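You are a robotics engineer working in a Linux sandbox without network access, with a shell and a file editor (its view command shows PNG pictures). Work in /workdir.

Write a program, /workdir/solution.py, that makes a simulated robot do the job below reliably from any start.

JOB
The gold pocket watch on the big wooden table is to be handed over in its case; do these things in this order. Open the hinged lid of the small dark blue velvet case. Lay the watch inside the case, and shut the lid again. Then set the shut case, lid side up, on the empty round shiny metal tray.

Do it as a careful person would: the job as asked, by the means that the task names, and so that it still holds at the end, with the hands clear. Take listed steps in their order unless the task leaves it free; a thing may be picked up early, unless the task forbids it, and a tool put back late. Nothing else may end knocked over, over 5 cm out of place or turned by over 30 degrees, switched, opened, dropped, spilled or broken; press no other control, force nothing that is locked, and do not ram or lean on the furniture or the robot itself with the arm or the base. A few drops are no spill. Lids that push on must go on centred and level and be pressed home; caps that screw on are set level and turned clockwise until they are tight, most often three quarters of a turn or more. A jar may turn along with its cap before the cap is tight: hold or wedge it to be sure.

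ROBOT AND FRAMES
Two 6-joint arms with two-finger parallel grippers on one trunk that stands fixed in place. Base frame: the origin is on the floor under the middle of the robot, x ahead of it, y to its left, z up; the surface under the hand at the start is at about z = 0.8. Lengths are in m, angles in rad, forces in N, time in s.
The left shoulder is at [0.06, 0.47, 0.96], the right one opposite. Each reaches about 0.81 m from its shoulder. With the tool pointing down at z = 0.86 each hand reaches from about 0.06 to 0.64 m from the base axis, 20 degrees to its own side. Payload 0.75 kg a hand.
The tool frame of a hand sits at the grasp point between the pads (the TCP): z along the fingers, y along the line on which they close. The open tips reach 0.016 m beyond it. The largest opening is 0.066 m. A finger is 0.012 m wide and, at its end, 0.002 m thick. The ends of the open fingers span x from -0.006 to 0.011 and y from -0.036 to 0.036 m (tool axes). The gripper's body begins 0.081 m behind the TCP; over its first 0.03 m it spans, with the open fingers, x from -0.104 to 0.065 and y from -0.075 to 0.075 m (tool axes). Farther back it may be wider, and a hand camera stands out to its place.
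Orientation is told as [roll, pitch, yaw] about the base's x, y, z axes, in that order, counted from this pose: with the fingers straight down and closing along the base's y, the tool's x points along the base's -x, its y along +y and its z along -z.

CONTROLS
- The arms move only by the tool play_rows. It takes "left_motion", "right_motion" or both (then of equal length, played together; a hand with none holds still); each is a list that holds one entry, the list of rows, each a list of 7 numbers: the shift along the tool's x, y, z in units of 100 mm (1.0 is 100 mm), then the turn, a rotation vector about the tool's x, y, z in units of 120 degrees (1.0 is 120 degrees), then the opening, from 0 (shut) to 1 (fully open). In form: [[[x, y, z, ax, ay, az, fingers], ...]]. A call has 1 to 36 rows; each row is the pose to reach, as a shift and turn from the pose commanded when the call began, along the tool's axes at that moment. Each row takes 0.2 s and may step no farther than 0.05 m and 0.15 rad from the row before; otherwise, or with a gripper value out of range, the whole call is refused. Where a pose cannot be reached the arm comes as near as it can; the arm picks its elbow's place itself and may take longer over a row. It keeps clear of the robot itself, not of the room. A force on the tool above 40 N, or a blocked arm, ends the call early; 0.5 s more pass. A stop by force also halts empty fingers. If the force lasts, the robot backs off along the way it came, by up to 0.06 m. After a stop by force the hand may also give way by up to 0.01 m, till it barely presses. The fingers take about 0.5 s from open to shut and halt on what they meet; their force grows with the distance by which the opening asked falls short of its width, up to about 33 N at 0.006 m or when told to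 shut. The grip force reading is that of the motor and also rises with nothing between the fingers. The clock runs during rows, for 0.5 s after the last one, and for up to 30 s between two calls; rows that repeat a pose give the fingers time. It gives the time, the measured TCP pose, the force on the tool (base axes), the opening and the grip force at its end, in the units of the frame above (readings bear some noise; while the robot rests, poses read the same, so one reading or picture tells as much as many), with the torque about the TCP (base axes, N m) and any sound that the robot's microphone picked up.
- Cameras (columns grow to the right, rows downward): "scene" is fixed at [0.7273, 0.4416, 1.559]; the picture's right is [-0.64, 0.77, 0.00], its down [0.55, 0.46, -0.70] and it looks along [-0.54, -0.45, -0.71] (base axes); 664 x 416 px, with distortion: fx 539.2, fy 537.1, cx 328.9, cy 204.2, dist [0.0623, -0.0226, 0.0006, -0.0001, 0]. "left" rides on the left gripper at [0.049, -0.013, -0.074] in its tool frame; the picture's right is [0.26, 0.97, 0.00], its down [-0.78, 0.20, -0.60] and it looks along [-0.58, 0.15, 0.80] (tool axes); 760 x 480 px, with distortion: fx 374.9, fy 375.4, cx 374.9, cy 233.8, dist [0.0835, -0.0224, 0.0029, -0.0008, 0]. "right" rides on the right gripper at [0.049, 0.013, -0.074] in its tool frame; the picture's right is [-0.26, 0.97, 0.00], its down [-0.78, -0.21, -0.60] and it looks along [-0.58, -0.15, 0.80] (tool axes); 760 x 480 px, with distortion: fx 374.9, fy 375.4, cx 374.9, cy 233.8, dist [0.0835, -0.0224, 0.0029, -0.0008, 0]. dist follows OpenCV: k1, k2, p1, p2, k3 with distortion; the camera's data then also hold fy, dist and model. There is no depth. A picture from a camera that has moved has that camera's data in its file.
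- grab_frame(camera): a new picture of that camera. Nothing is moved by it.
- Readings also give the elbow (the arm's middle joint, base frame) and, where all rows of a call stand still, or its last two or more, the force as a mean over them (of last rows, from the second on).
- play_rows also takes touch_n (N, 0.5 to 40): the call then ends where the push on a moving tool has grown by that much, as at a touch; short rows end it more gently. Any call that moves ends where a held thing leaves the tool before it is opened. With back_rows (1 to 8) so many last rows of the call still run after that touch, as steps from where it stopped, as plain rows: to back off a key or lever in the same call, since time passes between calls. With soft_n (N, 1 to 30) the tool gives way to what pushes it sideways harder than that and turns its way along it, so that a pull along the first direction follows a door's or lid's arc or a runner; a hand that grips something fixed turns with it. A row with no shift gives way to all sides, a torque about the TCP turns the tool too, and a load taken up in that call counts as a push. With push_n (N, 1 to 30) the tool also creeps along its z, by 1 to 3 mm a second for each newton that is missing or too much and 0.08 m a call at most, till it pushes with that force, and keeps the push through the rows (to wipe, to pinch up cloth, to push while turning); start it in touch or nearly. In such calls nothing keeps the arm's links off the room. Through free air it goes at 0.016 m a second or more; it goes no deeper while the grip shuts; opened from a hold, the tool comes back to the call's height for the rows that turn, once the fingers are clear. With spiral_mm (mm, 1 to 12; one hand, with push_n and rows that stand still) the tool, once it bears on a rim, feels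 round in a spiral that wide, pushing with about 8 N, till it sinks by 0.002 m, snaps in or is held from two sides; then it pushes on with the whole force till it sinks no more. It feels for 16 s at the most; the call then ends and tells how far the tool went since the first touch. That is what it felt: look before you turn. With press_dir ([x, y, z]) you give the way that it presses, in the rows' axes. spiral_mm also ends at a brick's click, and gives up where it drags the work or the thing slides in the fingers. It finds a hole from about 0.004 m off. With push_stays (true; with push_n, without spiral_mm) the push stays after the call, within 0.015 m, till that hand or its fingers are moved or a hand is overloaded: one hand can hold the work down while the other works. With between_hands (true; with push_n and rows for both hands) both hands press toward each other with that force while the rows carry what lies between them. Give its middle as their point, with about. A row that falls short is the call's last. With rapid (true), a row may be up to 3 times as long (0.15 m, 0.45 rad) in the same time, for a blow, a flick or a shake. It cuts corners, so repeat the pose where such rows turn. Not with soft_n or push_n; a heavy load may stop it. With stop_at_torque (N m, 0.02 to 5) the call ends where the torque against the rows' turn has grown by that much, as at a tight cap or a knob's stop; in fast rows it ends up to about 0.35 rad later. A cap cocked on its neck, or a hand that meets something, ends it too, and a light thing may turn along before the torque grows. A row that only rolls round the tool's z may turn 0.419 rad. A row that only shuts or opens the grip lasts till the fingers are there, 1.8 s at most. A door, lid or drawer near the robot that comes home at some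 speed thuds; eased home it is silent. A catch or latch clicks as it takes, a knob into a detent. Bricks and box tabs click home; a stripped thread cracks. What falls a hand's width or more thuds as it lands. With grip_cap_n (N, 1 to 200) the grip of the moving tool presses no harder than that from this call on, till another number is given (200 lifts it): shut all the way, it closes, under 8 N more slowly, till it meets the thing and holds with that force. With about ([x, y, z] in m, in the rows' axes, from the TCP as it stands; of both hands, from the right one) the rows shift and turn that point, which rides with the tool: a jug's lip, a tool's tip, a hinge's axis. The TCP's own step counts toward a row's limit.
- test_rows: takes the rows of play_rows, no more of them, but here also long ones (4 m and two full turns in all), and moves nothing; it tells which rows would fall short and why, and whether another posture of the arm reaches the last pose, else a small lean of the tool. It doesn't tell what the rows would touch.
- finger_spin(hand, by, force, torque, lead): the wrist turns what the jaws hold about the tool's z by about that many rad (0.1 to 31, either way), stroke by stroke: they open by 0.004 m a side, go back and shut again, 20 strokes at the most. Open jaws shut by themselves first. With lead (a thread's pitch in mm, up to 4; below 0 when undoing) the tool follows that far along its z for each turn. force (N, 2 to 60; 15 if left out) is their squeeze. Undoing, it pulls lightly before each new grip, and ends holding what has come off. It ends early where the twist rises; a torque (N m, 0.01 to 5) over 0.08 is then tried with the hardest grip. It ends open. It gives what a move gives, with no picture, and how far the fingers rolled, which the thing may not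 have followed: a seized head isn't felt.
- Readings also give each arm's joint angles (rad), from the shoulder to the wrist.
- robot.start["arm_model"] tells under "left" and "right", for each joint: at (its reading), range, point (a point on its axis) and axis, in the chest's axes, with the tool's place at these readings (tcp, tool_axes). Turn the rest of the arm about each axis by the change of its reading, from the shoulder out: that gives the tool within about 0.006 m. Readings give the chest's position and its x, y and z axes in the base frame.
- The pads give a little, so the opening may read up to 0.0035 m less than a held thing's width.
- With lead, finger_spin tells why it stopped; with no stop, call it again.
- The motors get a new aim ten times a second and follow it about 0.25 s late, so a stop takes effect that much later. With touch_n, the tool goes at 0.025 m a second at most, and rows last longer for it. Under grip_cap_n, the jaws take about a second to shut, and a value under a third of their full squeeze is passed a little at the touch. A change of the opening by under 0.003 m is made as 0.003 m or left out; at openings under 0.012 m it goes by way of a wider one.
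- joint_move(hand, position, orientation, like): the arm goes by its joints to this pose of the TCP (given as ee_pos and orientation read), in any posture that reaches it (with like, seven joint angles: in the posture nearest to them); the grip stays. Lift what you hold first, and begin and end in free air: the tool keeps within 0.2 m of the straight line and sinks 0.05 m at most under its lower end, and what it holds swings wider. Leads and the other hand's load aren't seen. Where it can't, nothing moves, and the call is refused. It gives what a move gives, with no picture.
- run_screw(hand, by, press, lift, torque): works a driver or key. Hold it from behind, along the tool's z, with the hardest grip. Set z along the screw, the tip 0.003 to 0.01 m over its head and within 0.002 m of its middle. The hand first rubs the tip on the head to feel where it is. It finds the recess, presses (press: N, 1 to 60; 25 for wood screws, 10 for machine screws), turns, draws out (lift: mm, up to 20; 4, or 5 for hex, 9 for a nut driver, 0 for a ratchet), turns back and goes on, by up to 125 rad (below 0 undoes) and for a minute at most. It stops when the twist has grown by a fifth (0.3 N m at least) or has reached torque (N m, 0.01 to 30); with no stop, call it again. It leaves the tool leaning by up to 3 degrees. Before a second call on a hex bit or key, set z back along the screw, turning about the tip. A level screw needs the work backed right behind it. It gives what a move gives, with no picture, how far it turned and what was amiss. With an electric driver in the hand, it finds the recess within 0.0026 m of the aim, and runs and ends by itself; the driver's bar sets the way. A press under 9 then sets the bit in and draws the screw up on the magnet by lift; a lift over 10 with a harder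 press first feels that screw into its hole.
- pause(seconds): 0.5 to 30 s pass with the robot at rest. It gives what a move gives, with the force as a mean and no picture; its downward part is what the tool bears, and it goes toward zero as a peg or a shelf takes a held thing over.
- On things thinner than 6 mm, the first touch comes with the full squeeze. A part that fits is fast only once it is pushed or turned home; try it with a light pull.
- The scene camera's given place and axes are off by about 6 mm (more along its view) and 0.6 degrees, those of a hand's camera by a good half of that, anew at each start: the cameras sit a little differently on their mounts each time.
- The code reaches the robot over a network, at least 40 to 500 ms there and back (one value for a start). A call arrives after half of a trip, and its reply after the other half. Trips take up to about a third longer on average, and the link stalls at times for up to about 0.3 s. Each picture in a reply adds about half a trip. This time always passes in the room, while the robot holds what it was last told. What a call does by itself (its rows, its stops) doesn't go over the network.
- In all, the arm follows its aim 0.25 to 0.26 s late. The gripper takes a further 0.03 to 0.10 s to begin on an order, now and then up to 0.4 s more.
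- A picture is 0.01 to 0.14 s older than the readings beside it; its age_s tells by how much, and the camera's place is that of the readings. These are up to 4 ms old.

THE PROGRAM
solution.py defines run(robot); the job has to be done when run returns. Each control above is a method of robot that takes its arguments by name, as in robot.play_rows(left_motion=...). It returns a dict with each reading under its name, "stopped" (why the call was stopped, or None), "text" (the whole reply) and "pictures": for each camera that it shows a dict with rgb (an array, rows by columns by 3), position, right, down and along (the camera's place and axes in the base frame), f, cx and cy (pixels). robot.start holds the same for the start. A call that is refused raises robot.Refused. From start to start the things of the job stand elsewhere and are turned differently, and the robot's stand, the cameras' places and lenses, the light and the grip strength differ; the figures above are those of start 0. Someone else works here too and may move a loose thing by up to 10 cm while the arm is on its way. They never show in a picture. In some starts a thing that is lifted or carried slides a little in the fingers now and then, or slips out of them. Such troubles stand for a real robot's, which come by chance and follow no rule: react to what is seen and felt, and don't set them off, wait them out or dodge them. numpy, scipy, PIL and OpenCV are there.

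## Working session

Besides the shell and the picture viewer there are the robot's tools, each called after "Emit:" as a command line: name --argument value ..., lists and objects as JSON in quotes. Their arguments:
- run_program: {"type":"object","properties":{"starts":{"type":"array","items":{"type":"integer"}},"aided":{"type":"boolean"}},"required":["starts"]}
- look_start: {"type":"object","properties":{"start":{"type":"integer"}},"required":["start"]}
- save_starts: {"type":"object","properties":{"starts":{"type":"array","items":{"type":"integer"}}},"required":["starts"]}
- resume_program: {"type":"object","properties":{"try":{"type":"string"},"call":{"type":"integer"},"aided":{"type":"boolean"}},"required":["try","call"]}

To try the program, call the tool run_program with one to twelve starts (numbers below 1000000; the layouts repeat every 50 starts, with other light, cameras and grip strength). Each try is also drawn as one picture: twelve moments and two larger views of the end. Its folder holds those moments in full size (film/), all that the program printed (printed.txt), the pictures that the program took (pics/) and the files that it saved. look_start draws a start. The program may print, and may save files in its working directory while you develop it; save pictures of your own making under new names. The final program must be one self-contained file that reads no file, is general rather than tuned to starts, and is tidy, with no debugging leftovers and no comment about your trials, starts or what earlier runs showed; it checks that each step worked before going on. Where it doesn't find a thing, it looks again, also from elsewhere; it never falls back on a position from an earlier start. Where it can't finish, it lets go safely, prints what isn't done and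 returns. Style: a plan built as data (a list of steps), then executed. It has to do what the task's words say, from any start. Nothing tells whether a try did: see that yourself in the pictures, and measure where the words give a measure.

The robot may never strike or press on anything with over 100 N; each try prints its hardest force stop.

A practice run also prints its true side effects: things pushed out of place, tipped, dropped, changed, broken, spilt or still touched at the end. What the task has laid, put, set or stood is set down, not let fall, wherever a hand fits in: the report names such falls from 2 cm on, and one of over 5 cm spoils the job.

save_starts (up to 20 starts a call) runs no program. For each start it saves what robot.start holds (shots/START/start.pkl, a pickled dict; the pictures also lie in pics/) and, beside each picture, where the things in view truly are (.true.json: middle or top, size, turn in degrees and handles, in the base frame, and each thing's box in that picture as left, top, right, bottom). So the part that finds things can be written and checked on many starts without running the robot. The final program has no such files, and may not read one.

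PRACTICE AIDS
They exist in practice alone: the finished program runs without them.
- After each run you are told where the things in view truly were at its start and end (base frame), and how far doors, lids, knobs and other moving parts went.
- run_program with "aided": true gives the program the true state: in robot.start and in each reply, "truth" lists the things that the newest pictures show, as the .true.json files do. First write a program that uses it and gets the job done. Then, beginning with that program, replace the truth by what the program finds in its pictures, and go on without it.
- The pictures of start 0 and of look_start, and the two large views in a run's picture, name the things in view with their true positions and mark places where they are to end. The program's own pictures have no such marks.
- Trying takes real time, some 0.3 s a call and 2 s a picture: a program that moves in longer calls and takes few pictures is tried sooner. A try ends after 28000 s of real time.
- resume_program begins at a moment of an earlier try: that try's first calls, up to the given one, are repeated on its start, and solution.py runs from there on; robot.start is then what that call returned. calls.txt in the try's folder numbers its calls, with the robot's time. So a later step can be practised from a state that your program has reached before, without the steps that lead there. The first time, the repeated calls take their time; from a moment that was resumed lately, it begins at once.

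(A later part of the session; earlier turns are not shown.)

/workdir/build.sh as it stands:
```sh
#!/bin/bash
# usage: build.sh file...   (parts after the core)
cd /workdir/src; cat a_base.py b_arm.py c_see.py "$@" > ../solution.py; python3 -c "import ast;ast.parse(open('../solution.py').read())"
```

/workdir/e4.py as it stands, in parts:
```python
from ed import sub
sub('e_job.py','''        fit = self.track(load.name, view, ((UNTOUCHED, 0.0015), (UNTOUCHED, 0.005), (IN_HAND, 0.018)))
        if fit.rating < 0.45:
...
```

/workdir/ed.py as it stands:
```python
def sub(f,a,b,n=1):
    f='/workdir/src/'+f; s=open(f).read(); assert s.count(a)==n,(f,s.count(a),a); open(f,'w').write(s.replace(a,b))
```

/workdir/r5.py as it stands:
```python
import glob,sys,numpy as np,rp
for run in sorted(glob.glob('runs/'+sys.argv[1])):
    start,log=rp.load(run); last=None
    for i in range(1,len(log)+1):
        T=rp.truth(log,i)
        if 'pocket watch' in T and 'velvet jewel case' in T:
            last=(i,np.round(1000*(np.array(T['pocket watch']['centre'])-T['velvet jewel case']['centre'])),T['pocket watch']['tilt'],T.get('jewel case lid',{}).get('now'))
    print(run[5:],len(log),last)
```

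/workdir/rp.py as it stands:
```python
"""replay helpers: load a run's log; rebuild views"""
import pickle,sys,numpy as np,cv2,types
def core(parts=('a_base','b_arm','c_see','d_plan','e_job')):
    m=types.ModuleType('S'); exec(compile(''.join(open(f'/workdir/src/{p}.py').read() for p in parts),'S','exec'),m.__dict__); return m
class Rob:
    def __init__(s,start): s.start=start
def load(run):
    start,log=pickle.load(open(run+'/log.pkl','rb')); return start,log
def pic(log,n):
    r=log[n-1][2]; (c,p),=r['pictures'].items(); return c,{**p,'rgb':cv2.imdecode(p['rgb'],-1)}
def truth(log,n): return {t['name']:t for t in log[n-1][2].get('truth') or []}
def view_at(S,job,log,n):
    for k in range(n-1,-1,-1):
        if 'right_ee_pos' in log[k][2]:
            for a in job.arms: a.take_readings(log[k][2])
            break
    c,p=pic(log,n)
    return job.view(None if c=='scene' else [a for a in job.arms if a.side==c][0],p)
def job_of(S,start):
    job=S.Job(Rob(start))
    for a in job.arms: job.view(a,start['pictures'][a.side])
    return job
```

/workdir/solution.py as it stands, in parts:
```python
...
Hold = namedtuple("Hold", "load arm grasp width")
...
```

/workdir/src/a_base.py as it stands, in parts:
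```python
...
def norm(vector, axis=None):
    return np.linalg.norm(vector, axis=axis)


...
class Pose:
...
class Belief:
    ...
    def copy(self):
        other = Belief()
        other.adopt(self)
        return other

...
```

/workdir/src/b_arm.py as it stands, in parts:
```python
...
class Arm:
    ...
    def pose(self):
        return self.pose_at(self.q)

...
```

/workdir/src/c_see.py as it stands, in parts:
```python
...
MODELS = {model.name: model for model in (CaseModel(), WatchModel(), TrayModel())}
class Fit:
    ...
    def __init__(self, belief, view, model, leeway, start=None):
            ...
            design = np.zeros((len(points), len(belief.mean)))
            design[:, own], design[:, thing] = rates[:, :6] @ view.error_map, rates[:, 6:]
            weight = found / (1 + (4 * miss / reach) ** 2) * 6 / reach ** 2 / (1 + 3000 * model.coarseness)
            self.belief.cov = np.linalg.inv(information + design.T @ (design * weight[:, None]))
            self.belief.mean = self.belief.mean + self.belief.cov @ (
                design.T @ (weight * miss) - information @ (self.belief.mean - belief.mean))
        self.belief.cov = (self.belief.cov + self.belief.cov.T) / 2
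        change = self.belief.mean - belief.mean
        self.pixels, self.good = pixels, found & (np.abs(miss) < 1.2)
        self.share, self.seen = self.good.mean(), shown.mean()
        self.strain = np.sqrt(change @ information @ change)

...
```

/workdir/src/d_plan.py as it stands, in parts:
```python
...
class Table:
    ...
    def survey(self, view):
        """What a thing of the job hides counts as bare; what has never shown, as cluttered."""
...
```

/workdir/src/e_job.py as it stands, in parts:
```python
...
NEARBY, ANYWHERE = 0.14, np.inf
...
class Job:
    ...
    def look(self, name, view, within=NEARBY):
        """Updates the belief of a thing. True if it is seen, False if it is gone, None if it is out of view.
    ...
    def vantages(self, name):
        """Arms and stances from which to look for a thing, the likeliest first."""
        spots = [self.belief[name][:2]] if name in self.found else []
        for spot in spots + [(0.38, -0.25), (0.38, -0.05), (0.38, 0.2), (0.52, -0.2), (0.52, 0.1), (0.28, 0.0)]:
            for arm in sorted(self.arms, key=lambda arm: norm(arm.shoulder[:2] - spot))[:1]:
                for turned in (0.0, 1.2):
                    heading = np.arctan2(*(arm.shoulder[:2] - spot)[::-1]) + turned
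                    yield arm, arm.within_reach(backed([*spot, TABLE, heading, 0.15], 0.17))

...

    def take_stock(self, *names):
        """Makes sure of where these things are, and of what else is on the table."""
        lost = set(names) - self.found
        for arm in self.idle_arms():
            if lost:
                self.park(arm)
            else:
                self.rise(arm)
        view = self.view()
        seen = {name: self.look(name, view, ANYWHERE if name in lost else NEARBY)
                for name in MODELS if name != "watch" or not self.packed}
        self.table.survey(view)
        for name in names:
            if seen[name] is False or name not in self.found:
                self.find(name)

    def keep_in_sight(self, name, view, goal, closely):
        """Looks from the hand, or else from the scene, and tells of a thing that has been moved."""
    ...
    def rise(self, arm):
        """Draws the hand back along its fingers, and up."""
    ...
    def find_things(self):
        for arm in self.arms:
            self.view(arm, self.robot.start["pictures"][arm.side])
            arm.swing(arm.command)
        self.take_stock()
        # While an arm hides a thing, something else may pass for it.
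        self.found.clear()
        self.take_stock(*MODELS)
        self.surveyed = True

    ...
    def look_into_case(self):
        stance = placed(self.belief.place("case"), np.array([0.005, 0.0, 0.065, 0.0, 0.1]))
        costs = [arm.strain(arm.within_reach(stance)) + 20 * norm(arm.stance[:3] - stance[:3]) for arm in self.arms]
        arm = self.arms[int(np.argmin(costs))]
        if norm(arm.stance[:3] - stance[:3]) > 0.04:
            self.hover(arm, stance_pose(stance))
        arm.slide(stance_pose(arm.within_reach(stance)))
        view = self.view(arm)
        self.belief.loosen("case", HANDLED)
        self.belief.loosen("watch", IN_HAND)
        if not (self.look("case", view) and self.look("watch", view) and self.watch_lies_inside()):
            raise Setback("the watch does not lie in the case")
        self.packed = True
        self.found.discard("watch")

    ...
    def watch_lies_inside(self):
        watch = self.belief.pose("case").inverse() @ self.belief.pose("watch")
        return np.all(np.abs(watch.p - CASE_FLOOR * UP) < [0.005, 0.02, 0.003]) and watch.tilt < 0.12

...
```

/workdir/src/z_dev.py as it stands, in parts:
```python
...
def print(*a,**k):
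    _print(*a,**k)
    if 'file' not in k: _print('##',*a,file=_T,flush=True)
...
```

```bash
cd /workdir && python3 - <<'E'
from ed import sub
sub('e_job.py','''    def take_stock(self, *names):
        """Makes sure of where these things are, and of what else is on the table."""
''','''    def scan(self, lost):
        """Surveys the table from the scene's camera, and tells how the look at each thing came out."""
        view = self.view()
        seen = {name: self.look(name, view, ANYWHERE if name in lost else NEARBY)
                for name in MODELS if name != "watch" or not self.packed}
        self.table.survey(view)
        return seen

    def take_stock(self, *names):
        """Makes sure of where these things are, and of what else is on the table."""
''')
sub('e_job.py','''                self.rise(arm)
        view = self.view()
        seen = {name: self.look(name, view, ANYWHERE if name in lost else NEARBY)
                for name in MODELS if name != "watch" or not self.packed}
        self.table.survey(view)
''','''                self.rise(arm)
        seen = self.scan(lost)
''')
sub('e_job.py','''        self.take_stock()
        # While an arm''','''        self.scan(lost=MODELS)
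        # While an arm''')
sub('e_job.py','''[self.belief[name][:2]] if name in self.found else []''','''[self.belief[name][:2]] if self.belief[name].any() else []''')
sub('e_job.py','''        if not (self.look("case", view) and self.look("watch", view) and self.watch_lies_inside()):
''','''        for name in ("case", "watch"):
            self.keep_in_sight(name, view, lambda: self.belief.pose("case"), True)
        if not self.watch_lies_inside():
''')
E
diff old/src_029/e_job.py src/e_job.py; ./build.sh d_plan.py e_job.py z_dev.py; python3 -c "import solution"
cat > r6.py <<'E'
"""how far did accepted looks move a found thing? (would NEARBY have refused them)"""
import glob,re,numpy as np
for f in sorted(glob.glob('runs/0[12][0-9]_*/trace.txt')):
    if f<'runs/014': continue
    last={}
    for l in open(f):
        m=re.match(r'\s*(\d+)\s+\d+\s+(look|check) (\w+) (\w*) .*?(case|watch|tray) \[([-\d.]+) ([-\d.]+)',l)
        if not m: continue
        n,kind,cam,res,nm,x,y=m.groups(); p=np.array([float(x),float(y)])
        if kind=='look' and res=='True' and nm in last and last[nm].any() and np.linalg.norm(p-last[nm])>110: print(f[5:18],n,cam,nm,last[nm],p,np.linalg.norm(p-last[nm]).round())
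        last[nm]=p
E
python3 r6.py
```

```text
5a6
> NEARBY, ANYWHERE = 0.14, np.inf
87,88c88,92
<     def look(self, name, view, widely=True):
<         """Updates the belief of a thing. True if it is seen, False if it is gone, None if it is out of view."""
---
>     def look(self, name, view, within=NEARBY):
>         """Updates the belief of a thing. True if it is seen, False if it is gone, None if it is out of view.
> 
>         It is sought within that distance of its believed place, since other things may look like it.
>         """
93c97
<         fit, missed, least, within = None, None, 0.0, np.inf
---
>         fit, missed, least = None, None, 0.0
96,97c100,101
<             missed, least, within = (False, fit.rating + 0.22, np.inf) if fit.seen > 0.3 else (None, 0.8, 0.13)
<         anew = self.search(name, view, least, within) if widely and not (fit and fit.rating > 0.78) else None
---
>             missed, least = (False, fit.rating + 0.22) if fit.seen > 0.3 else (None, 0.8)
>         anew = self.search(name, view, least, within) if within and not (fit and fit.rating > 0.78) else None
115c119
<         spots = [self.belief[name][:2]] if name in self.found else []
---
>         spots = [self.belief[name][:2]] if self.belief[name].any() else []
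126c130
<         if self.look(name, self.view()):
---
>         if self.look(name, self.view(), NEARBY if self.held else ANYWHERE):
131c135
<                 if self.look(name, self.view(arm)):
---
>                 if self.look(name, self.view(arm), ANYWHERE):
134a139,146
>     def scan(self, lost):
>         """Surveys the table from the scene's camera, and tells how the look at each thing came out."""
>         view = self.view()
>         seen = {name: self.look(name, view, ANYWHERE if name in lost else NEARBY)
>                 for name in MODELS if name != "watch" or not self.packed}
>         self.table.survey(view)
>         return seen
> 
136a149
>         lost = set(names) - self.found
138,140c151
<             if self.found.issuperset(names):
<                 self.rise(arm)
<             else:
---
>             if lost:
142,144c153,155
<         view = self.view()
<         seen = {name: self.look(name, view) for name in MODELS if name != "watch" or not self.packed}
<         self.table.survey(view)
---
>             else:
>                 self.rise(arm)
>         seen = self.scan(lost)
431c442
<             self.look("case", self.view(arm), widely=False)
---
>             self.look("case", self.view(arm), within=0.0)
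450c461
<         self.take_stock()
---
>         self.scan(lost=MODELS)
490c501,503
<         if not (self.look("case", view) and self.look("watch", view) and self.watch_lies_inside()):
---
>         for name in ("case", "watch"):
>             self.keep_in_sight(name, view, lambda: self.belief.pose("case"), True)
>         if not self.watch_lies_inside():
016_start204/ 142 scene case [ 409.3 -240.1] [ 401.9 -118.9] 121.0
016_start366/ 42 right case [ 452.2 -133.7] [ 417.5 -277.7] 148.0
016_start418/ 32 scene watch [ 314.9 -177.6] [224.2 -55.9] 152.0
016_start418/ 35 scene watch [224.2 -55.9] [ 314.3 -163.7] 140.0
016_start50/t 55 scene watch [272.9  71.4] [359.8 -68.1] 164.0
017_start1314 276 left case [398.1 -59.4] [459.8 132.1] 201.0
020_start3683 6 scene watch [636.8 -29.7] [322.   24.9] 319.0
026_start6027 168 scene case [356.3 -41.1] [372.1  88.5] 131.0
029_start7038 143 scene tray [393.5 193.8] [633.1 314.9] 268.0
029_start7038 153 scene tray [624.6 319.7] [390.9 193.4] 266.0
029_start7039 54 scene watch [ 246.2 -121.4] [ 371.4 -178.5] 138.0
```

```bash
cd /workdir; cat runs/0{20,25,26,27,28,29}_*/printed.txt | grep -v -e '^calls' -e '^Done' | cut -c1-90 | sed 's/row [0-9]*/row/' | sort | uniq -c | sort -rn; grep -H '^calls' runs/0{20,25,26,27,28,29}_*/printed.txt | sed 's/.*start\([0-9]*\).*near (\(.*\))/\2 \1/' | sort -n | head -5
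```

```text
     12 open the lid: the lid is out of reach
      7 open the lid: the case is not as it was
      3 set the case on the tray: the left arm was stopped: stopped in row (left hand): the held
      3 open the lid: the right arm was stopped: stopped in row (right hand): the held thing lef
      2 set the case on the tray: the tray is not as it was
      2 open the lid: the case does not show where it was
      2 lay the watch in the case: the right arm was stopped: stopped in row (right hand): the h
      1 lay the watch in the case: the watch is not as it was
      1 lay the watch in the case: the watch does not show where it was
      1 lay the watch in the case: the right arm was stopped: stopped in row (right hand): the 
      1 Not done: open the lid; lay the watch in the case; shut the lid; set the case on the tray;
0.0, 'orange half' 7038
0.028, 'napkin ring' 7013
0.034, 'leather coaster' 7021
0.034, 'napkin ring' 7039
0.035, 'leather coaster' 7026
```

Emit:
run_program --starts '[7038,7039,7016,8038,8020,8032]' --aided true

```text
start 7038: the program ran to its end; ended at 224 s after 154 calls; force stops 0; side effects: none; picture: runs/030_start7038/film.png
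truly, at the start (base frame, m): jewel case lid middle [0.334, -0.169, 0.829], turned to -0.0 degrees (shut 0.0, open 100.0); pocket watch middle [0.411, -0.014, 0.806], turned 52.0 degrees; jewel case inside top [0.334, -0.169, 0.806], turned 17.0 degrees; velvet jewel case middle [0.334, -0.169, 0.811], turned 17.0 degrees; tarnished salver middle [0.401, 0.192, 0.808], turned -7.0 degrees; napkin ring middle [0.32, -0.4, 0.813], turned 90.0 degrees; juice glass middle [0.6, 0.13, 0.843], turned 90.0 degrees; walnut middle [0.594, -0.009, 0.82], turned -45.0 degrees; walnut middle [0.594, -0.051, 0.82], turned 50.0 degrees; walnut middle [0.63, 0.012, 0.82], turned -78.0 degrees; nut dish middle [0.63, -0.03, 0.81], turned 90.0 degrees; walnut middle [0.63, -0.072, 0.82], turned 102.0 degrees; leather coaster middle [0.575, -0.31, 0.803], turned 90.0 degrees; walnut middle [0.666, -0.009, 0.82], turned -130.0 degrees; leather coaster middle [0.575, -0.21, 0.803], turned 90.0 degrees; leather coaster middle [0.575, -0.41, 0.803], turned 90.0 degrees
truly, at the end (base frame, m): jewel case lid middle [0.4, 0.192, 0.833], turned to -0.0 degrees (shut 0.0, open 100.0); jewel case inside top [0.4, 0.192, 0.81], turned -1.0 degrees; velvet jewel case middle [0.4, 0.192, 0.815], turned -1.0 degrees; tarnished salver middle [0.401, 0.192, 0.808], turned -7.0 degrees; napkin ring middle [0.32, -0.4, 0.813], turned 90.0 degrees; lighter trigger middle [0.565, -0.592, 0.823], slid to -0.0 (shut 0.0, open 0.005); candle lighter middle [0.565, -0.62, 0.81], turned -90.0 degrees; leather coaster middle [0.575, -0.41, 0.803], turned 90.0 degrees; leather coaster middle [0.575, -0.31, 0.803], turned 90.0 degrees; orange half middle [0.596, 0.33, 0.826], turned 90.0 degrees;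 water jug middle [0.64, 0.67, 0.905], turned -70.0 degrees
truly, parts that move: jewel case lid turns from 0 (shut) to 100 (open) degrees: -0 at the start, -0 to 100 on the way, -0 at the end; lighter trigger slides from 0 (shut) to 5 (open) mm: -0 at the start, -0 to -0 on the way, -0 at the end
Done: the watch is in its shut case on the tray.
calls 154 t 224 real 587 near (0.08, 'napkin ring')

start 7039: the program ran to its end; ended at 253 s after 180 calls; force stops 0; side effects: none; picture: runs/030_start7039/film.png
truly, at the start (base frame, m): jewel case lid middle [0.437, -0.289, 0.829], turned to -0.0 degrees (shut 0.0, open 100.0); pocket watch middle [0.25, -0.118, 0.806], turned -169.0 degrees; jewel case inside top [0.437, -0.289, 0.806], turned 83.0 degrees; velvet jewel case middle [0.437, -0.289, 0.811], turned 83.0 degrees; tarnished salver middle [0.375, 0.171, 0.808], turned -122.0 degrees; napkin ring middle [0.32, -0.45, 0.813], turned 90.0 degrees; juice glass middle [0.6, 0.08, 0.843], turned 90.0 degrees; walnut middle [0.594, -0.059, 0.82], turned -45.0 degrees; walnut middle [0.594, -0.101, 0.82], turned 50.0 degrees; walnut middle [0.63, -0.038, 0.82], turned -78.0 degrees; nut dish middle [0.63, -0.08, 0.81], turned 90.0 degrees; walnut middle [0.63, -0.122, 0.82], turned 102.0 degrees; walnut middle [0.666, -0.059, 0.82], turned -130.0 degrees; leather coaster middle [0.575, -0.36, 0.803], turned 90.0 degrees; walnut middle [0.666, -0.101, 0.82], turned 135.0 degrees; leather coaster middle [0.575, -0.26, 0.803], turned 90.0 degrees
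truly, at the end (base frame, m): jewel case lid middle [0.375, 0.17, 0.833], turned to -0.0 degrees (shut 0.0, open 100.0); jewel case inside top [0.375, 0.17, 0.81], turned 77.0 degrees; velvet jewel case middle [0.375, 0.17, 0.815], turned 77.0 degrees; tarnished salver middle [0.375, 0.171, 0.808], turned -122.0 degrees; napkin ring middle [0.32, -0.45, 0.813], turned 90.0 degrees; leather coaster middle [0.575, -0.46, 0.803], turned 90.0 degrees; lighter trigger middle [0.565, -0.642, 0.823], slid to -0.0 (shut 0.0, open 0.005); candle lighter middle [0.565, -0.67, 0.81], turned -90.0 degrees; leather coaster middle [0.575, -0.36, 0.803], turned 90.0 degrees; water jug middle [0.64, 0.62, 0.905], turned -70.0 degrees; orange half middle [0.596, 0.28, 0.826], turned 90.0 degrees; leather coaster middle [0.575, -0.26, 0.803], turned 90.0 degrees
truly, parts that move: jewel case lid turns from 0 (shut) to 100 (open) degrees: -0 at the start, -0 to 97 on the way, -0 at the end; lighter trigger slides from 0 (shut) to 5 (open) mm: -0 at the start, -0 to -0 on the way, -0 at the end
open the lid: the case is not as it was
Done: the watch is in its shut case on the tray.
calls 180 t 252 real 703 near (0.059, 'leather coaster')

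start 7016: the program ran to its end; ended at 240 s after 169 calls; force stops 0; side effects: none; picture: runs/030_start7016/film.png
truly, at the start (base frame, m): jewel case lid middle [0.477, -0.102, 0.829], turned to -0.0 degrees (shut 0.0, open 100.0); pocket watch middle [0.391, -0.158, 0.806], turned -93.0 degrees; jewel case inside top [0.477, -0.102, 0.806], turned 76.0 degrees; velvet jewel case middle [0.477, -0.102, 0.811], turned 76.0 degrees; tarnished salver middle [0.315, 0.161, 0.808], turned 93.0 degrees; leather coaster middle [0.575, -0.26, 0.803], turned 90.0 degrees; napkin ring middle [0.32, -0.45, 0.813], turned 90.0 degrees; leather coaster middle [0.575, -0.36, 0.803], turned 90.0 degrees; juice glass middle [0.6, 0.08, 0.843], turned 90.0 degrees; walnut middle [0.594, -0.101, 0.82], turned 50.0 degrees; leather coaster middle [0.575, -0.46, 0.803], turned 90.0 degrees; walnut middle [0.63, -0.122, 0.82], turned 102.0 degrees; walnut middle [0.594, -0.059, 0.82], turned -45.0 degrees; orange half middle [0.596, 0.28, 0.826], turned 90.0 degrees; orange half middle [0.63, 0.22, 0.826], turned 90.0 degrees; nut dish middle [0.63, -0.08, 0.81], turned 90.0 degrees
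truly, at the end (base frame, m): jewel case lid middle [0.319, 0.16, 0.833], turned to -0.0 degrees (shut 0.0, open 100.0); jewel case inside top [0.319, 0.16, 0.81], turned 45.0 degrees; velvet jewel case middle [0.319, 0.16, 0.815], turned 45.0 degrees; tarnished salver middle [0.315, 0.161, 0.808], turned 93.0 degrees; napkin ring middle [0.32, -0.45, 0.813], turned 90.0 degrees; leather coaster middle [0.575, -0.46, 0.803], turned 90.0 degrees; leather coaster middle [0.575, -0.36, 0.803], turned 90.0 degrees; lighter trigger middle [0.565, -0.642, 0.823], slid to -0.0 (shut 0.0, open 0.005); candle lighter middle [0.565, -0.67, 0.81], turned -90.0 degrees; water jug middle [0.64, 0.62, 0.905], turned -70.0 degrees; orange half middle [0.596, 0.28, 0.826], turned 90.0 degrees; leather coaster middle [0.575, -0.26, 0.803], turned 90.0 degrees
truly, parts that move: jewel case lid turns from 0 (shut) to 100 (open) degrees: -0 at the start, -0 to 96.7 on the way, -0 at the end; lighter trigger slides from 0 (shut) to 5 (open) mm: -0 at the start, -0 to -0 on the way, -0 at the end
lay the watch in the case: the right arm was stopped: stopped in row 4 (right hand): the held thing left the tool; the commanded pose is now the measured one
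Done: the watch is in its shut case on the tray.
calls 169 t 240 real 709 near (0.05, 'nut dish')

start 8038: the program ran to its end; ended at 214 s after 152 calls; force stops 0; side effects: none; picture: runs/030_start8038/film.png
truly, at the start (base frame, m): jewel case lid middle [0.334, -0.169, 0.829], turned to -0.0 degrees (shut 0.0, open 100.0); pocket watch middle [0.411, -0.014, 0.806], turned 52.0 degrees; jewel case inside top [0.334, -0.169, 0.806], turned 17.0 degrees; velvet jewel case middle [0.334, -0.169, 0.811], turned 17.0 degrees; tarnished salver middle [0.401, 0.192, 0.808], turned -7.0 degrees; leather coaster middle [0.575, -0.31, 0.803], turned 90.0 degrees; leather coaster middle [0.575, -0.41, 0.803], turned 90.0 degrees; leather coaster middle [0.575, -0.21, 0.803], turned 90.0 degrees; juice glass middle [0.6, 0.13, 0.843], turned 90.0 degrees; walnut middle [0.594, -0.009, 0.82], turned -45.0 degrees; walnut middle [0.594, -0.051, 0.82], turned 50.0 degrees; walnut middle [0.63, 0.012, 0.82], turned -78.0 degrees; candle lighter middle [0.565, -0.62, 0.81], turned -90.0 degrees; nut dish middle [0.63, -0.03, 0.81], turned 90.0 degrees; walnut middle [0.63, -0.072, 0.82], turned 102.0 degrees; walnut middle [0.666, -0.009, 0.82], turned -130.0 degrees
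truly, at the end (base frame, m): jewel case lid middle [0.403, 0.191, 0.833], turned to -0.0 degrees (shut 0.0, open 100.0); jewel case inside top [0.403, 0.191, 0.81], turned -106.0 degrees; velvet jewel case middle [0.403, 0.191, 0.815], turned -106.0 degrees; tarnished salver middle [0.401, 0.192, 0.808], turned -7.0 degrees; napkin ring middle [0.32, -0.4, 0.813], turned 90.0 degrees; lighter trigger middle [0.565, -0.592, 0.823], slid to -0.0 (shut 0.0, open 0.005); candle lighter middle [0.565, -0.62, 0.81], turned -90.0 degrees; leather coaster middle [0.575, -0.41, 0.803], turned 90.0 degrees; orange half middle [0.596, 0.33, 0.826], turned 90.0 degrees; water jug middle [0.64, 0.67, 0.905], turned -70.0 degrees
truly, parts that move: jewel case lid turns from 0 (shut) to 100 (open) degrees: -0 at the start, -0 to 98.4 on the way, -0 at the end; lighter trigger slides from 0 (shut) to 5 (open) mm: -0 at the start, -0 to -0 on the way, -0 at the end
Done: the watch is in its shut case on the tray.
calls 152 t 214 real 594 near (0.038, 'side plate')

start 8020: the program ran to its end; ended at 199 s after 142 calls; force stops 0; side effects: none; picture: runs/030_start8020/film.png
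truly, at the start (base frame, m): jewel case lid middle [0.416, -0.167, 0.829], turned to -0.0 degrees (shut 0.0, open 100.0); pocket watch middle [0.498, -0.019, 0.806], turned -72.0 degrees; jewel case inside top [0.416, -0.167, 0.806], turned 20.0 degrees; velvet jewel case middle [0.416, -0.167, 0.811], turned 20.0 degrees; tarnished salver middle [0.355, 0.018, 0.808], turned 89.0 degrees; napkin ring middle [0.32, -0.4, 0.813], turned 90.0 degrees; leather coaster middle [0.575, -0.21, 0.803], turned 90.0 degrees; leather coaster middle [0.575, -0.31, 0.803], turned 90.0 degrees; leather coaster middle [0.575, -0.41, 0.803], turned 90.0 degrees; walnut middle [0.594, -0.051, 0.82], turned 50.0 degrees; walnut middle [0.63, -0.072, 0.82], turned 102.0 degrees; walnut middle [0.594, -0.009, 0.82], turned -45.0 degrees; juice glass middle [0.6, 0.13, 0.843], turned 90.0 degrees; nut dish middle [0.63, -0.03, 0.81], turned 90.0 degrees; walnut middle [0.63, 0.012, 0.82], turned -78.0 degrees; walnut middle [0.666, -0.051, 0.82], turned 135.0 degrees
truly, at the end (base frame, m): jewel case lid middle [0.356, 0.018, 0.833], turned to -0.0 degrees (shut 0.0, open 100.0); pocket watch middle [0.358, 0.017, 0.816], turned 1.0 degrees; jewel case inside top [0.357, 0.018, 0.81], turned -60.0 degrees; velvet jewel case middle [0.357, 0.018, 0.815], turned -60.0 degrees; tarnished salver middle [0.355, 0.018, 0.808], turned 89.0 degrees; napkin ring middle [0.32, -0.4, 0.813], turned 90.0 degrees; lighter trigger middle [0.565, -0.592, 0.823], slid to -0.0 (shut 0.0, open 0.005); candle lighter middle [0.565, -0.62, 0.81], turned -90.0 degrees; leather coaster middle [0.575, -0.41, 0.803], turned 90.0 degrees; orange half middle [0.596, 0.33, 0.826], turned 90.0 degrees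; leather coaster middle [0.575, -0.31, 0.803], turned 90.0 degrees; water jug middle [0.64, 0.67, 0.905], turned -70.0 degrees
truly, parts that move: jewel case lid turns from 0 (shut) to 100 (open) degrees: -0 at the start, -0 to 98.6 on the way, -0 at the end; lighter trigger slides from 0 (shut) to 5 (open) mm: -0 at the start, -0 to -0 on the way, -0 at the end
Done: the watch is in its shut case on the tray.
calls 142 t 199 real 528 near (0.022, 'nut dish')

start 8032: the program ran to its end; ended at 174 s after 122 calls; force stops 0; side effects: none; picture: runs/030_start8032/film.png
truly, at the start (base frame, m): jewel case lid middle [0.386, -0.211, 0.829], turned to -0.0 degrees (shut 0.0, open 100.0); pocket watch middle [0.368, -0.108, 0.806], turned -67.0 degrees; jewel case inside top [0.386, -0.211, 0.806], turned 100.0 degrees; velvet jewel case middle [0.386, -0.211, 0.811], turned 100.0 degrees; tarnished salver middle [0.343, 0.114, 0.808], turned -92.0 degrees; napkin ring middle [0.32, -0.45, 0.813], turned 90.0 degrees; juice glass middle [0.6, 0.08, 0.843], turned 90.0 degrees; walnut middle [0.594, -0.059, 0.82], turned -45.0 degrees; leather coaster middle [0.575, -0.36, 0.803], turned 90.0 degrees; leather coaster middle [0.575, -0.26, 0.803], turned 90.0 degrees; walnut middle [0.594, -0.101, 0.82], turned 50.0 degrees; leather coaster middle [0.575, -0.46, 0.803], turned 90.0 degrees; walnut middle [0.63, -0.038, 0.82], turned -78.0 degrees; nut dish middle [0.63, -0.08, 0.81], turned 90.0 degrees; walnut middle [0.63, -0.122, 0.82], turned 102.0 degrees
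truly, at the end (base frame, m): jewel case lid middle [0.344, 0.114, 0.833], turned to -0.0 degrees (shut 0.0, open 100.0); pocket watch middle [0.344, 0.112, 0.816], turned 1.0 degrees; jewel case inside top [0.344, 0.114, 0.81], turned 61.0 degrees; velvet jewel case middle [0.344, 0.114, 0.815], turned 61.0 degrees; tarnished salver middle [0.343, 0.114, 0.808], turned -92.0 degrees; napkin ring middle [0.32, -0.45, 0.813], turned 90.0 degrees; leather coaster middle [0.575, -0.46, 0.803], turned 90.0 degrees; lighter trigger middle [0.565, -0.642, 0.823], slid to -0.0 (shut 0.0, open 0.005); candle lighter middle [0.565, -0.67, 0.81], turned -90.0 degrees; leather coaster middle [0.575, -0.36, 0.803], turned 90.0 degrees; water jug middle [0.64, 0.62, 0.905], turned -70.0 degrees; orange half middle [0.596, 0.28, 0.826], turned 90.0 degrees; leather coaster middle [0.575, -0.26, 0.803], turned 90.0 degrees
truly, parts that move: jewel case lid turns from 0 (shut) to 100 (open) degrees: -0 at the start, -0 to 96.4 on the way, -0 at the end; lighter trigger slides from 0 (shut) to 5 (open) mm: -0 at the start, -0 to -0 on the way, -0 at the end
open the lid: the case is not as it was
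Done: the watch is in its shut case on the tray.
calls 122 t 174 real 487 near (0.078, 'walnut')
```

```bash
cd /workdir; python3 r5.py '030_*'; cat > r7.py <<'E'
import rp,pickle,numpy as np
np.set_printoptions(precision=3,suppress=True,linewidth=180)
S=rp.core(); run='runs/029_start7038'; start,log=rp.load(run)
for p in pickle.load(open(run+'/priors.pkl','rb')):
    if p[0]==143 and p[1]=='look':
        for within in (S.ANYWHERE,S.NEARBY):
            job=rp.job_of(S,start); job.belief.mean,job.belief.cov=p[3].copy(),p[4].copy(); job.found|=p[5]; job.inspected|={'tray','case'}
            h=p[6]; job.held=S.Hold(S.CASE,[a for a in job.arms if a.side==h[1]][0],S.Pose(h[2],h[3]),h[4])
            v=rp.view_at(S,job,log,p[0])
            print(within,job.look('tray',v,within),job.belief['tray'][:3])
E
python3 r7.py; grep -n -B8 -A3 'nut dish' runs/030_start8020/trace.txt | cut -c1-170 | head -20; python3 - <<'E'
import rp
s,l=rp.load('runs/030_start8020'); print([(t['name'],t['centre'],t['size']) for t in s['truth'] if 'nut dish' in t['name']])
E
grep -e ' move ' -e pick runs/030_start8020/trace.txt | cut -c1-150
```

```text
030_start7016 169 (165, array([0., 1., 1.]), 0, -0.0)
030_start7038 154 (117, array([1., 0., 1.]), 0, -0.0)
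030_start7039 180 (123, array([0., 3., 1.]), 0, -0.0)
030_start8020 142 (142, array([ 1., -1.,  1.]), 0, -0.0)
030_start8032 122 (122, array([ 0., -2.,  1.]), 0, -0.0)
030_start8038 152 (121, array([-1., -3.,  1.]), 0, -0.0)
inf True [0.633 0.315 0.8  ]
0.14 True [0.393 0.193 0.8  ]
190-137   190   grip (0.066,) -> 65.9 f 0.1
191-138   192   > right [375.9 -7.9 853.4][119.6 -12.2] miss[1.6 -0.7 1.4] q[-2.5 0.2 -5.6 -2.3 5.8 2.1] F[-3.7 -3.4 -9. ]
192-139   192   look right True 0.83/0.54/0.2 0.82/0.54/0.2 0.82/0.54/0.2 case [360.8 14.4 804.4] tilt[-0.6 1.4] yaw[-150.2] lid[-0.2] ERR[4.1 -3.5 0.4] [-0.2] ttilt 0 tl
193-140   195 > right [372.3 -12.8 921.4][119.3 -6.1] miss[-0.2 -0.3 1.4] q[0.7 -5.7 5.4 -1.9 -3.4 5.4] F[-2.2 -3.8 -9.7]
194-141   199 > right [284.4 -473.0 1048.8][176.0 0.3] miss[0.9 1.3 2.3] q[6.0 -0.6 -7.3 -0.4 2.2 12.3] F[12.3  1.   5.3]
195-142   199 look scene True 0.96/1.00/0.6 case [361.3 14.4 804.4] tilt[-0.7 1.2] yaw[-150.1] lid[-0.2] ERR[4.5 -3.5 0.4] [-0.1] ttilt 0 tlid -0.0
196-142   199 look scene True 1.00/1.00/0.1 tray [360.2 15.7 800.0] tilt[-0.0 -0.0] yaw[0.9] ERR[5.2 -2.3 0.0] ttilt 0
197-## Done: the watch is in its shut case on the tray.
198:## calls 142 t 199 real 528 near (0.022, 'nut dish')
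[('nut dish', [0.63, -0.03, 0.81], [0.156, 0.152, 0.02])]
 34    52 move watch cost 5.9 right grip[1.3 0.6 3.3][-153.0 28.0] to[440.0 -280.0 800.0][60.0] final False (0.3s)
 34    52 pick watch right 
 47    68 move watch cost 4.1 right grip[2.4 1.5 3.9][-153.2 28.5] to[440.0 -280.0 800.0][60.0] final False (0.2s)
 57    85 move watch cost 0.8 right grip[0.4 -0.5 1.7][127.0 8.0] to[418.4 -163.9 805.9][-189.7] final True (0.0s)
 57    85 pick watch right 
 70   100 move watch cost 0.7 right grip[1.6 -2.2 3.1][125.6 8.5] to[418.4 -163.9 805.9][-189.8] final True (0.0s)
112   161 move case cost 0.8 right grip[0.0 17.0 6.0][-90.0 -12.0] to[360.6 16.0 804.0][210.0] final True (0.0s)
112   161 pick case right 
125   177 move case cost 0.8 right grip[-0.2 16.9 5.6][-90.1 -12.0] to[360.6 15.8 804.0][210.0] final True (0.0s)
```

```bash
cd /workdir && python3 - <<'E'
from ed import sub
sub('c_see.py','''        self.pixels, self.good = pixels, found & (np.abs(miss) < 1.2)
        self.share, self.seen = self.good.mean(), shown.mean()
''','''        self.share, self.seen = np.mean(found & (np.abs(miss) < 1.2)), shown.mean()
''')
E
./build.sh d_plan.py e_job.py; cp -r src old/src_final1; cp solution.py old/solution_final1.py
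wc -l solution.py; awk 'length>120{print FILENAME": "FNR}' solution.py; grep -n -i -e 'DEV' -e 'truth' -e 'open(' -e pickle -e imwrite -e 'print(' solution.py; python3 -m pyflakes solution.py 2>&1 | head; python3 - <<'E'
import ast,re,collections
src=open('/workdir/solution.py').read(); tree=ast.parse(src)
words=collections.Counter(re.findall(r'[A-Za-z_]\w*',src)); names=set()
for n in ast.walk(tree):
    if isinstance(n,(ast.FunctionDef,ast.ClassDef)): names.add(n.name)
    if isinstance(n,ast.Name) and isinstance(n.ctx,ast.Store): names.add(n.id)
    if isinstance(n,ast.Attribute) and isinstance(n.ctx,ast.Store): names.add(n.attr)
print('used once:',[n for n in names if words[n]<2])
E
grep -n '#' solution.py | grep -v -- '-----' | cut -c1-150; tail -5 solution.py; python3 r7.py
```

```text
1976 solution.py
1017:    strain how far the belief had to give, in standard deviations.
1837:        if not self.lid_is_open():
1887:    def lid_is_open(self):
1955:        print(f"{label}: {setback}")
1966:            print("Done: the watch is in its shut case on the tray.")
1971:            print("Not done:", "; ".join(step.name for step in undone))
python3.13: No module named pyflakes
used once: ['__getitem__', '__matmul__']
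16:JOINTS = [0, 1, 3, 4, 5, 6]             # the readings list seven joints; the third is fixed
18:TIP = np.array([0.0025, 0.0, 0.0157])   # middle of the fingertips, in the tool frame
20:# The case's frame: origin under its middle, x from the hinge to the tab, y along the hinge.
31:# The watch's frame: origin under its middle, x toward the bow. It is widest at half height.
185:        "left": ARM_SPREAD + list(SLACK),       # joint offsets, base shift, tool shift, slack
188:        "case": [1.0] * 7,                      # position, two tilts, yaw, lid angle
255:    # Near its full stretch, the joints' friction reads as a force that stops the arm.
284:        # The given place of the camera holds until more than this share of the fingers' outline fits another.
287:    # -- kinematics
395:    # -- the joints' dead band
401:        roll, pitch = np.cross(UP, jacobian[3:, 3:5].T) @ tool.R[:, 2]      # the levers of the hand's weight
419:    # -- moving
708:        # The fingers are grey, from black to light; what lies behind them is coloured or in glare.
1092:# The stages are heights at which the hand stops to look; the highest hold is that of the fingertips on the load.
1100:CRUISE = TABLE + 0.12       # of the empty fingertips
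1101:CARRY = TABLE + 0.036       # of the underside of a load
1359:# Spreads of a thing's position, tilts, yaw and lid angle.
1375:        # The things whose place is known, whose facing is known, and that a hand has looked at.
1384:    # -- looking
1525:    # -- moving the empty hands
1591:    # -- carrying
1693:        # A load that touches swings between the pads, so the hand keeps its attitude.
1761:    # -- the lid
1807:    # -- the steps
1814:        # While an arm hides a thing, something else may pass for it.
1882:    # -- their checks
1907:    # -- setbacks
1936:# A step has a name, the thing that it may carry, what it does, and the check of its result.
            return
        job.setbacks = tries[step.name]
        tries[step.name] += 1
        if not attempt(step.name, job.take_step, step):
            attempt("recovering", job.recover)
inf True [0.633 0.315 0.8  ]
0.14 True [0.393 0.193 0.8  ]
```

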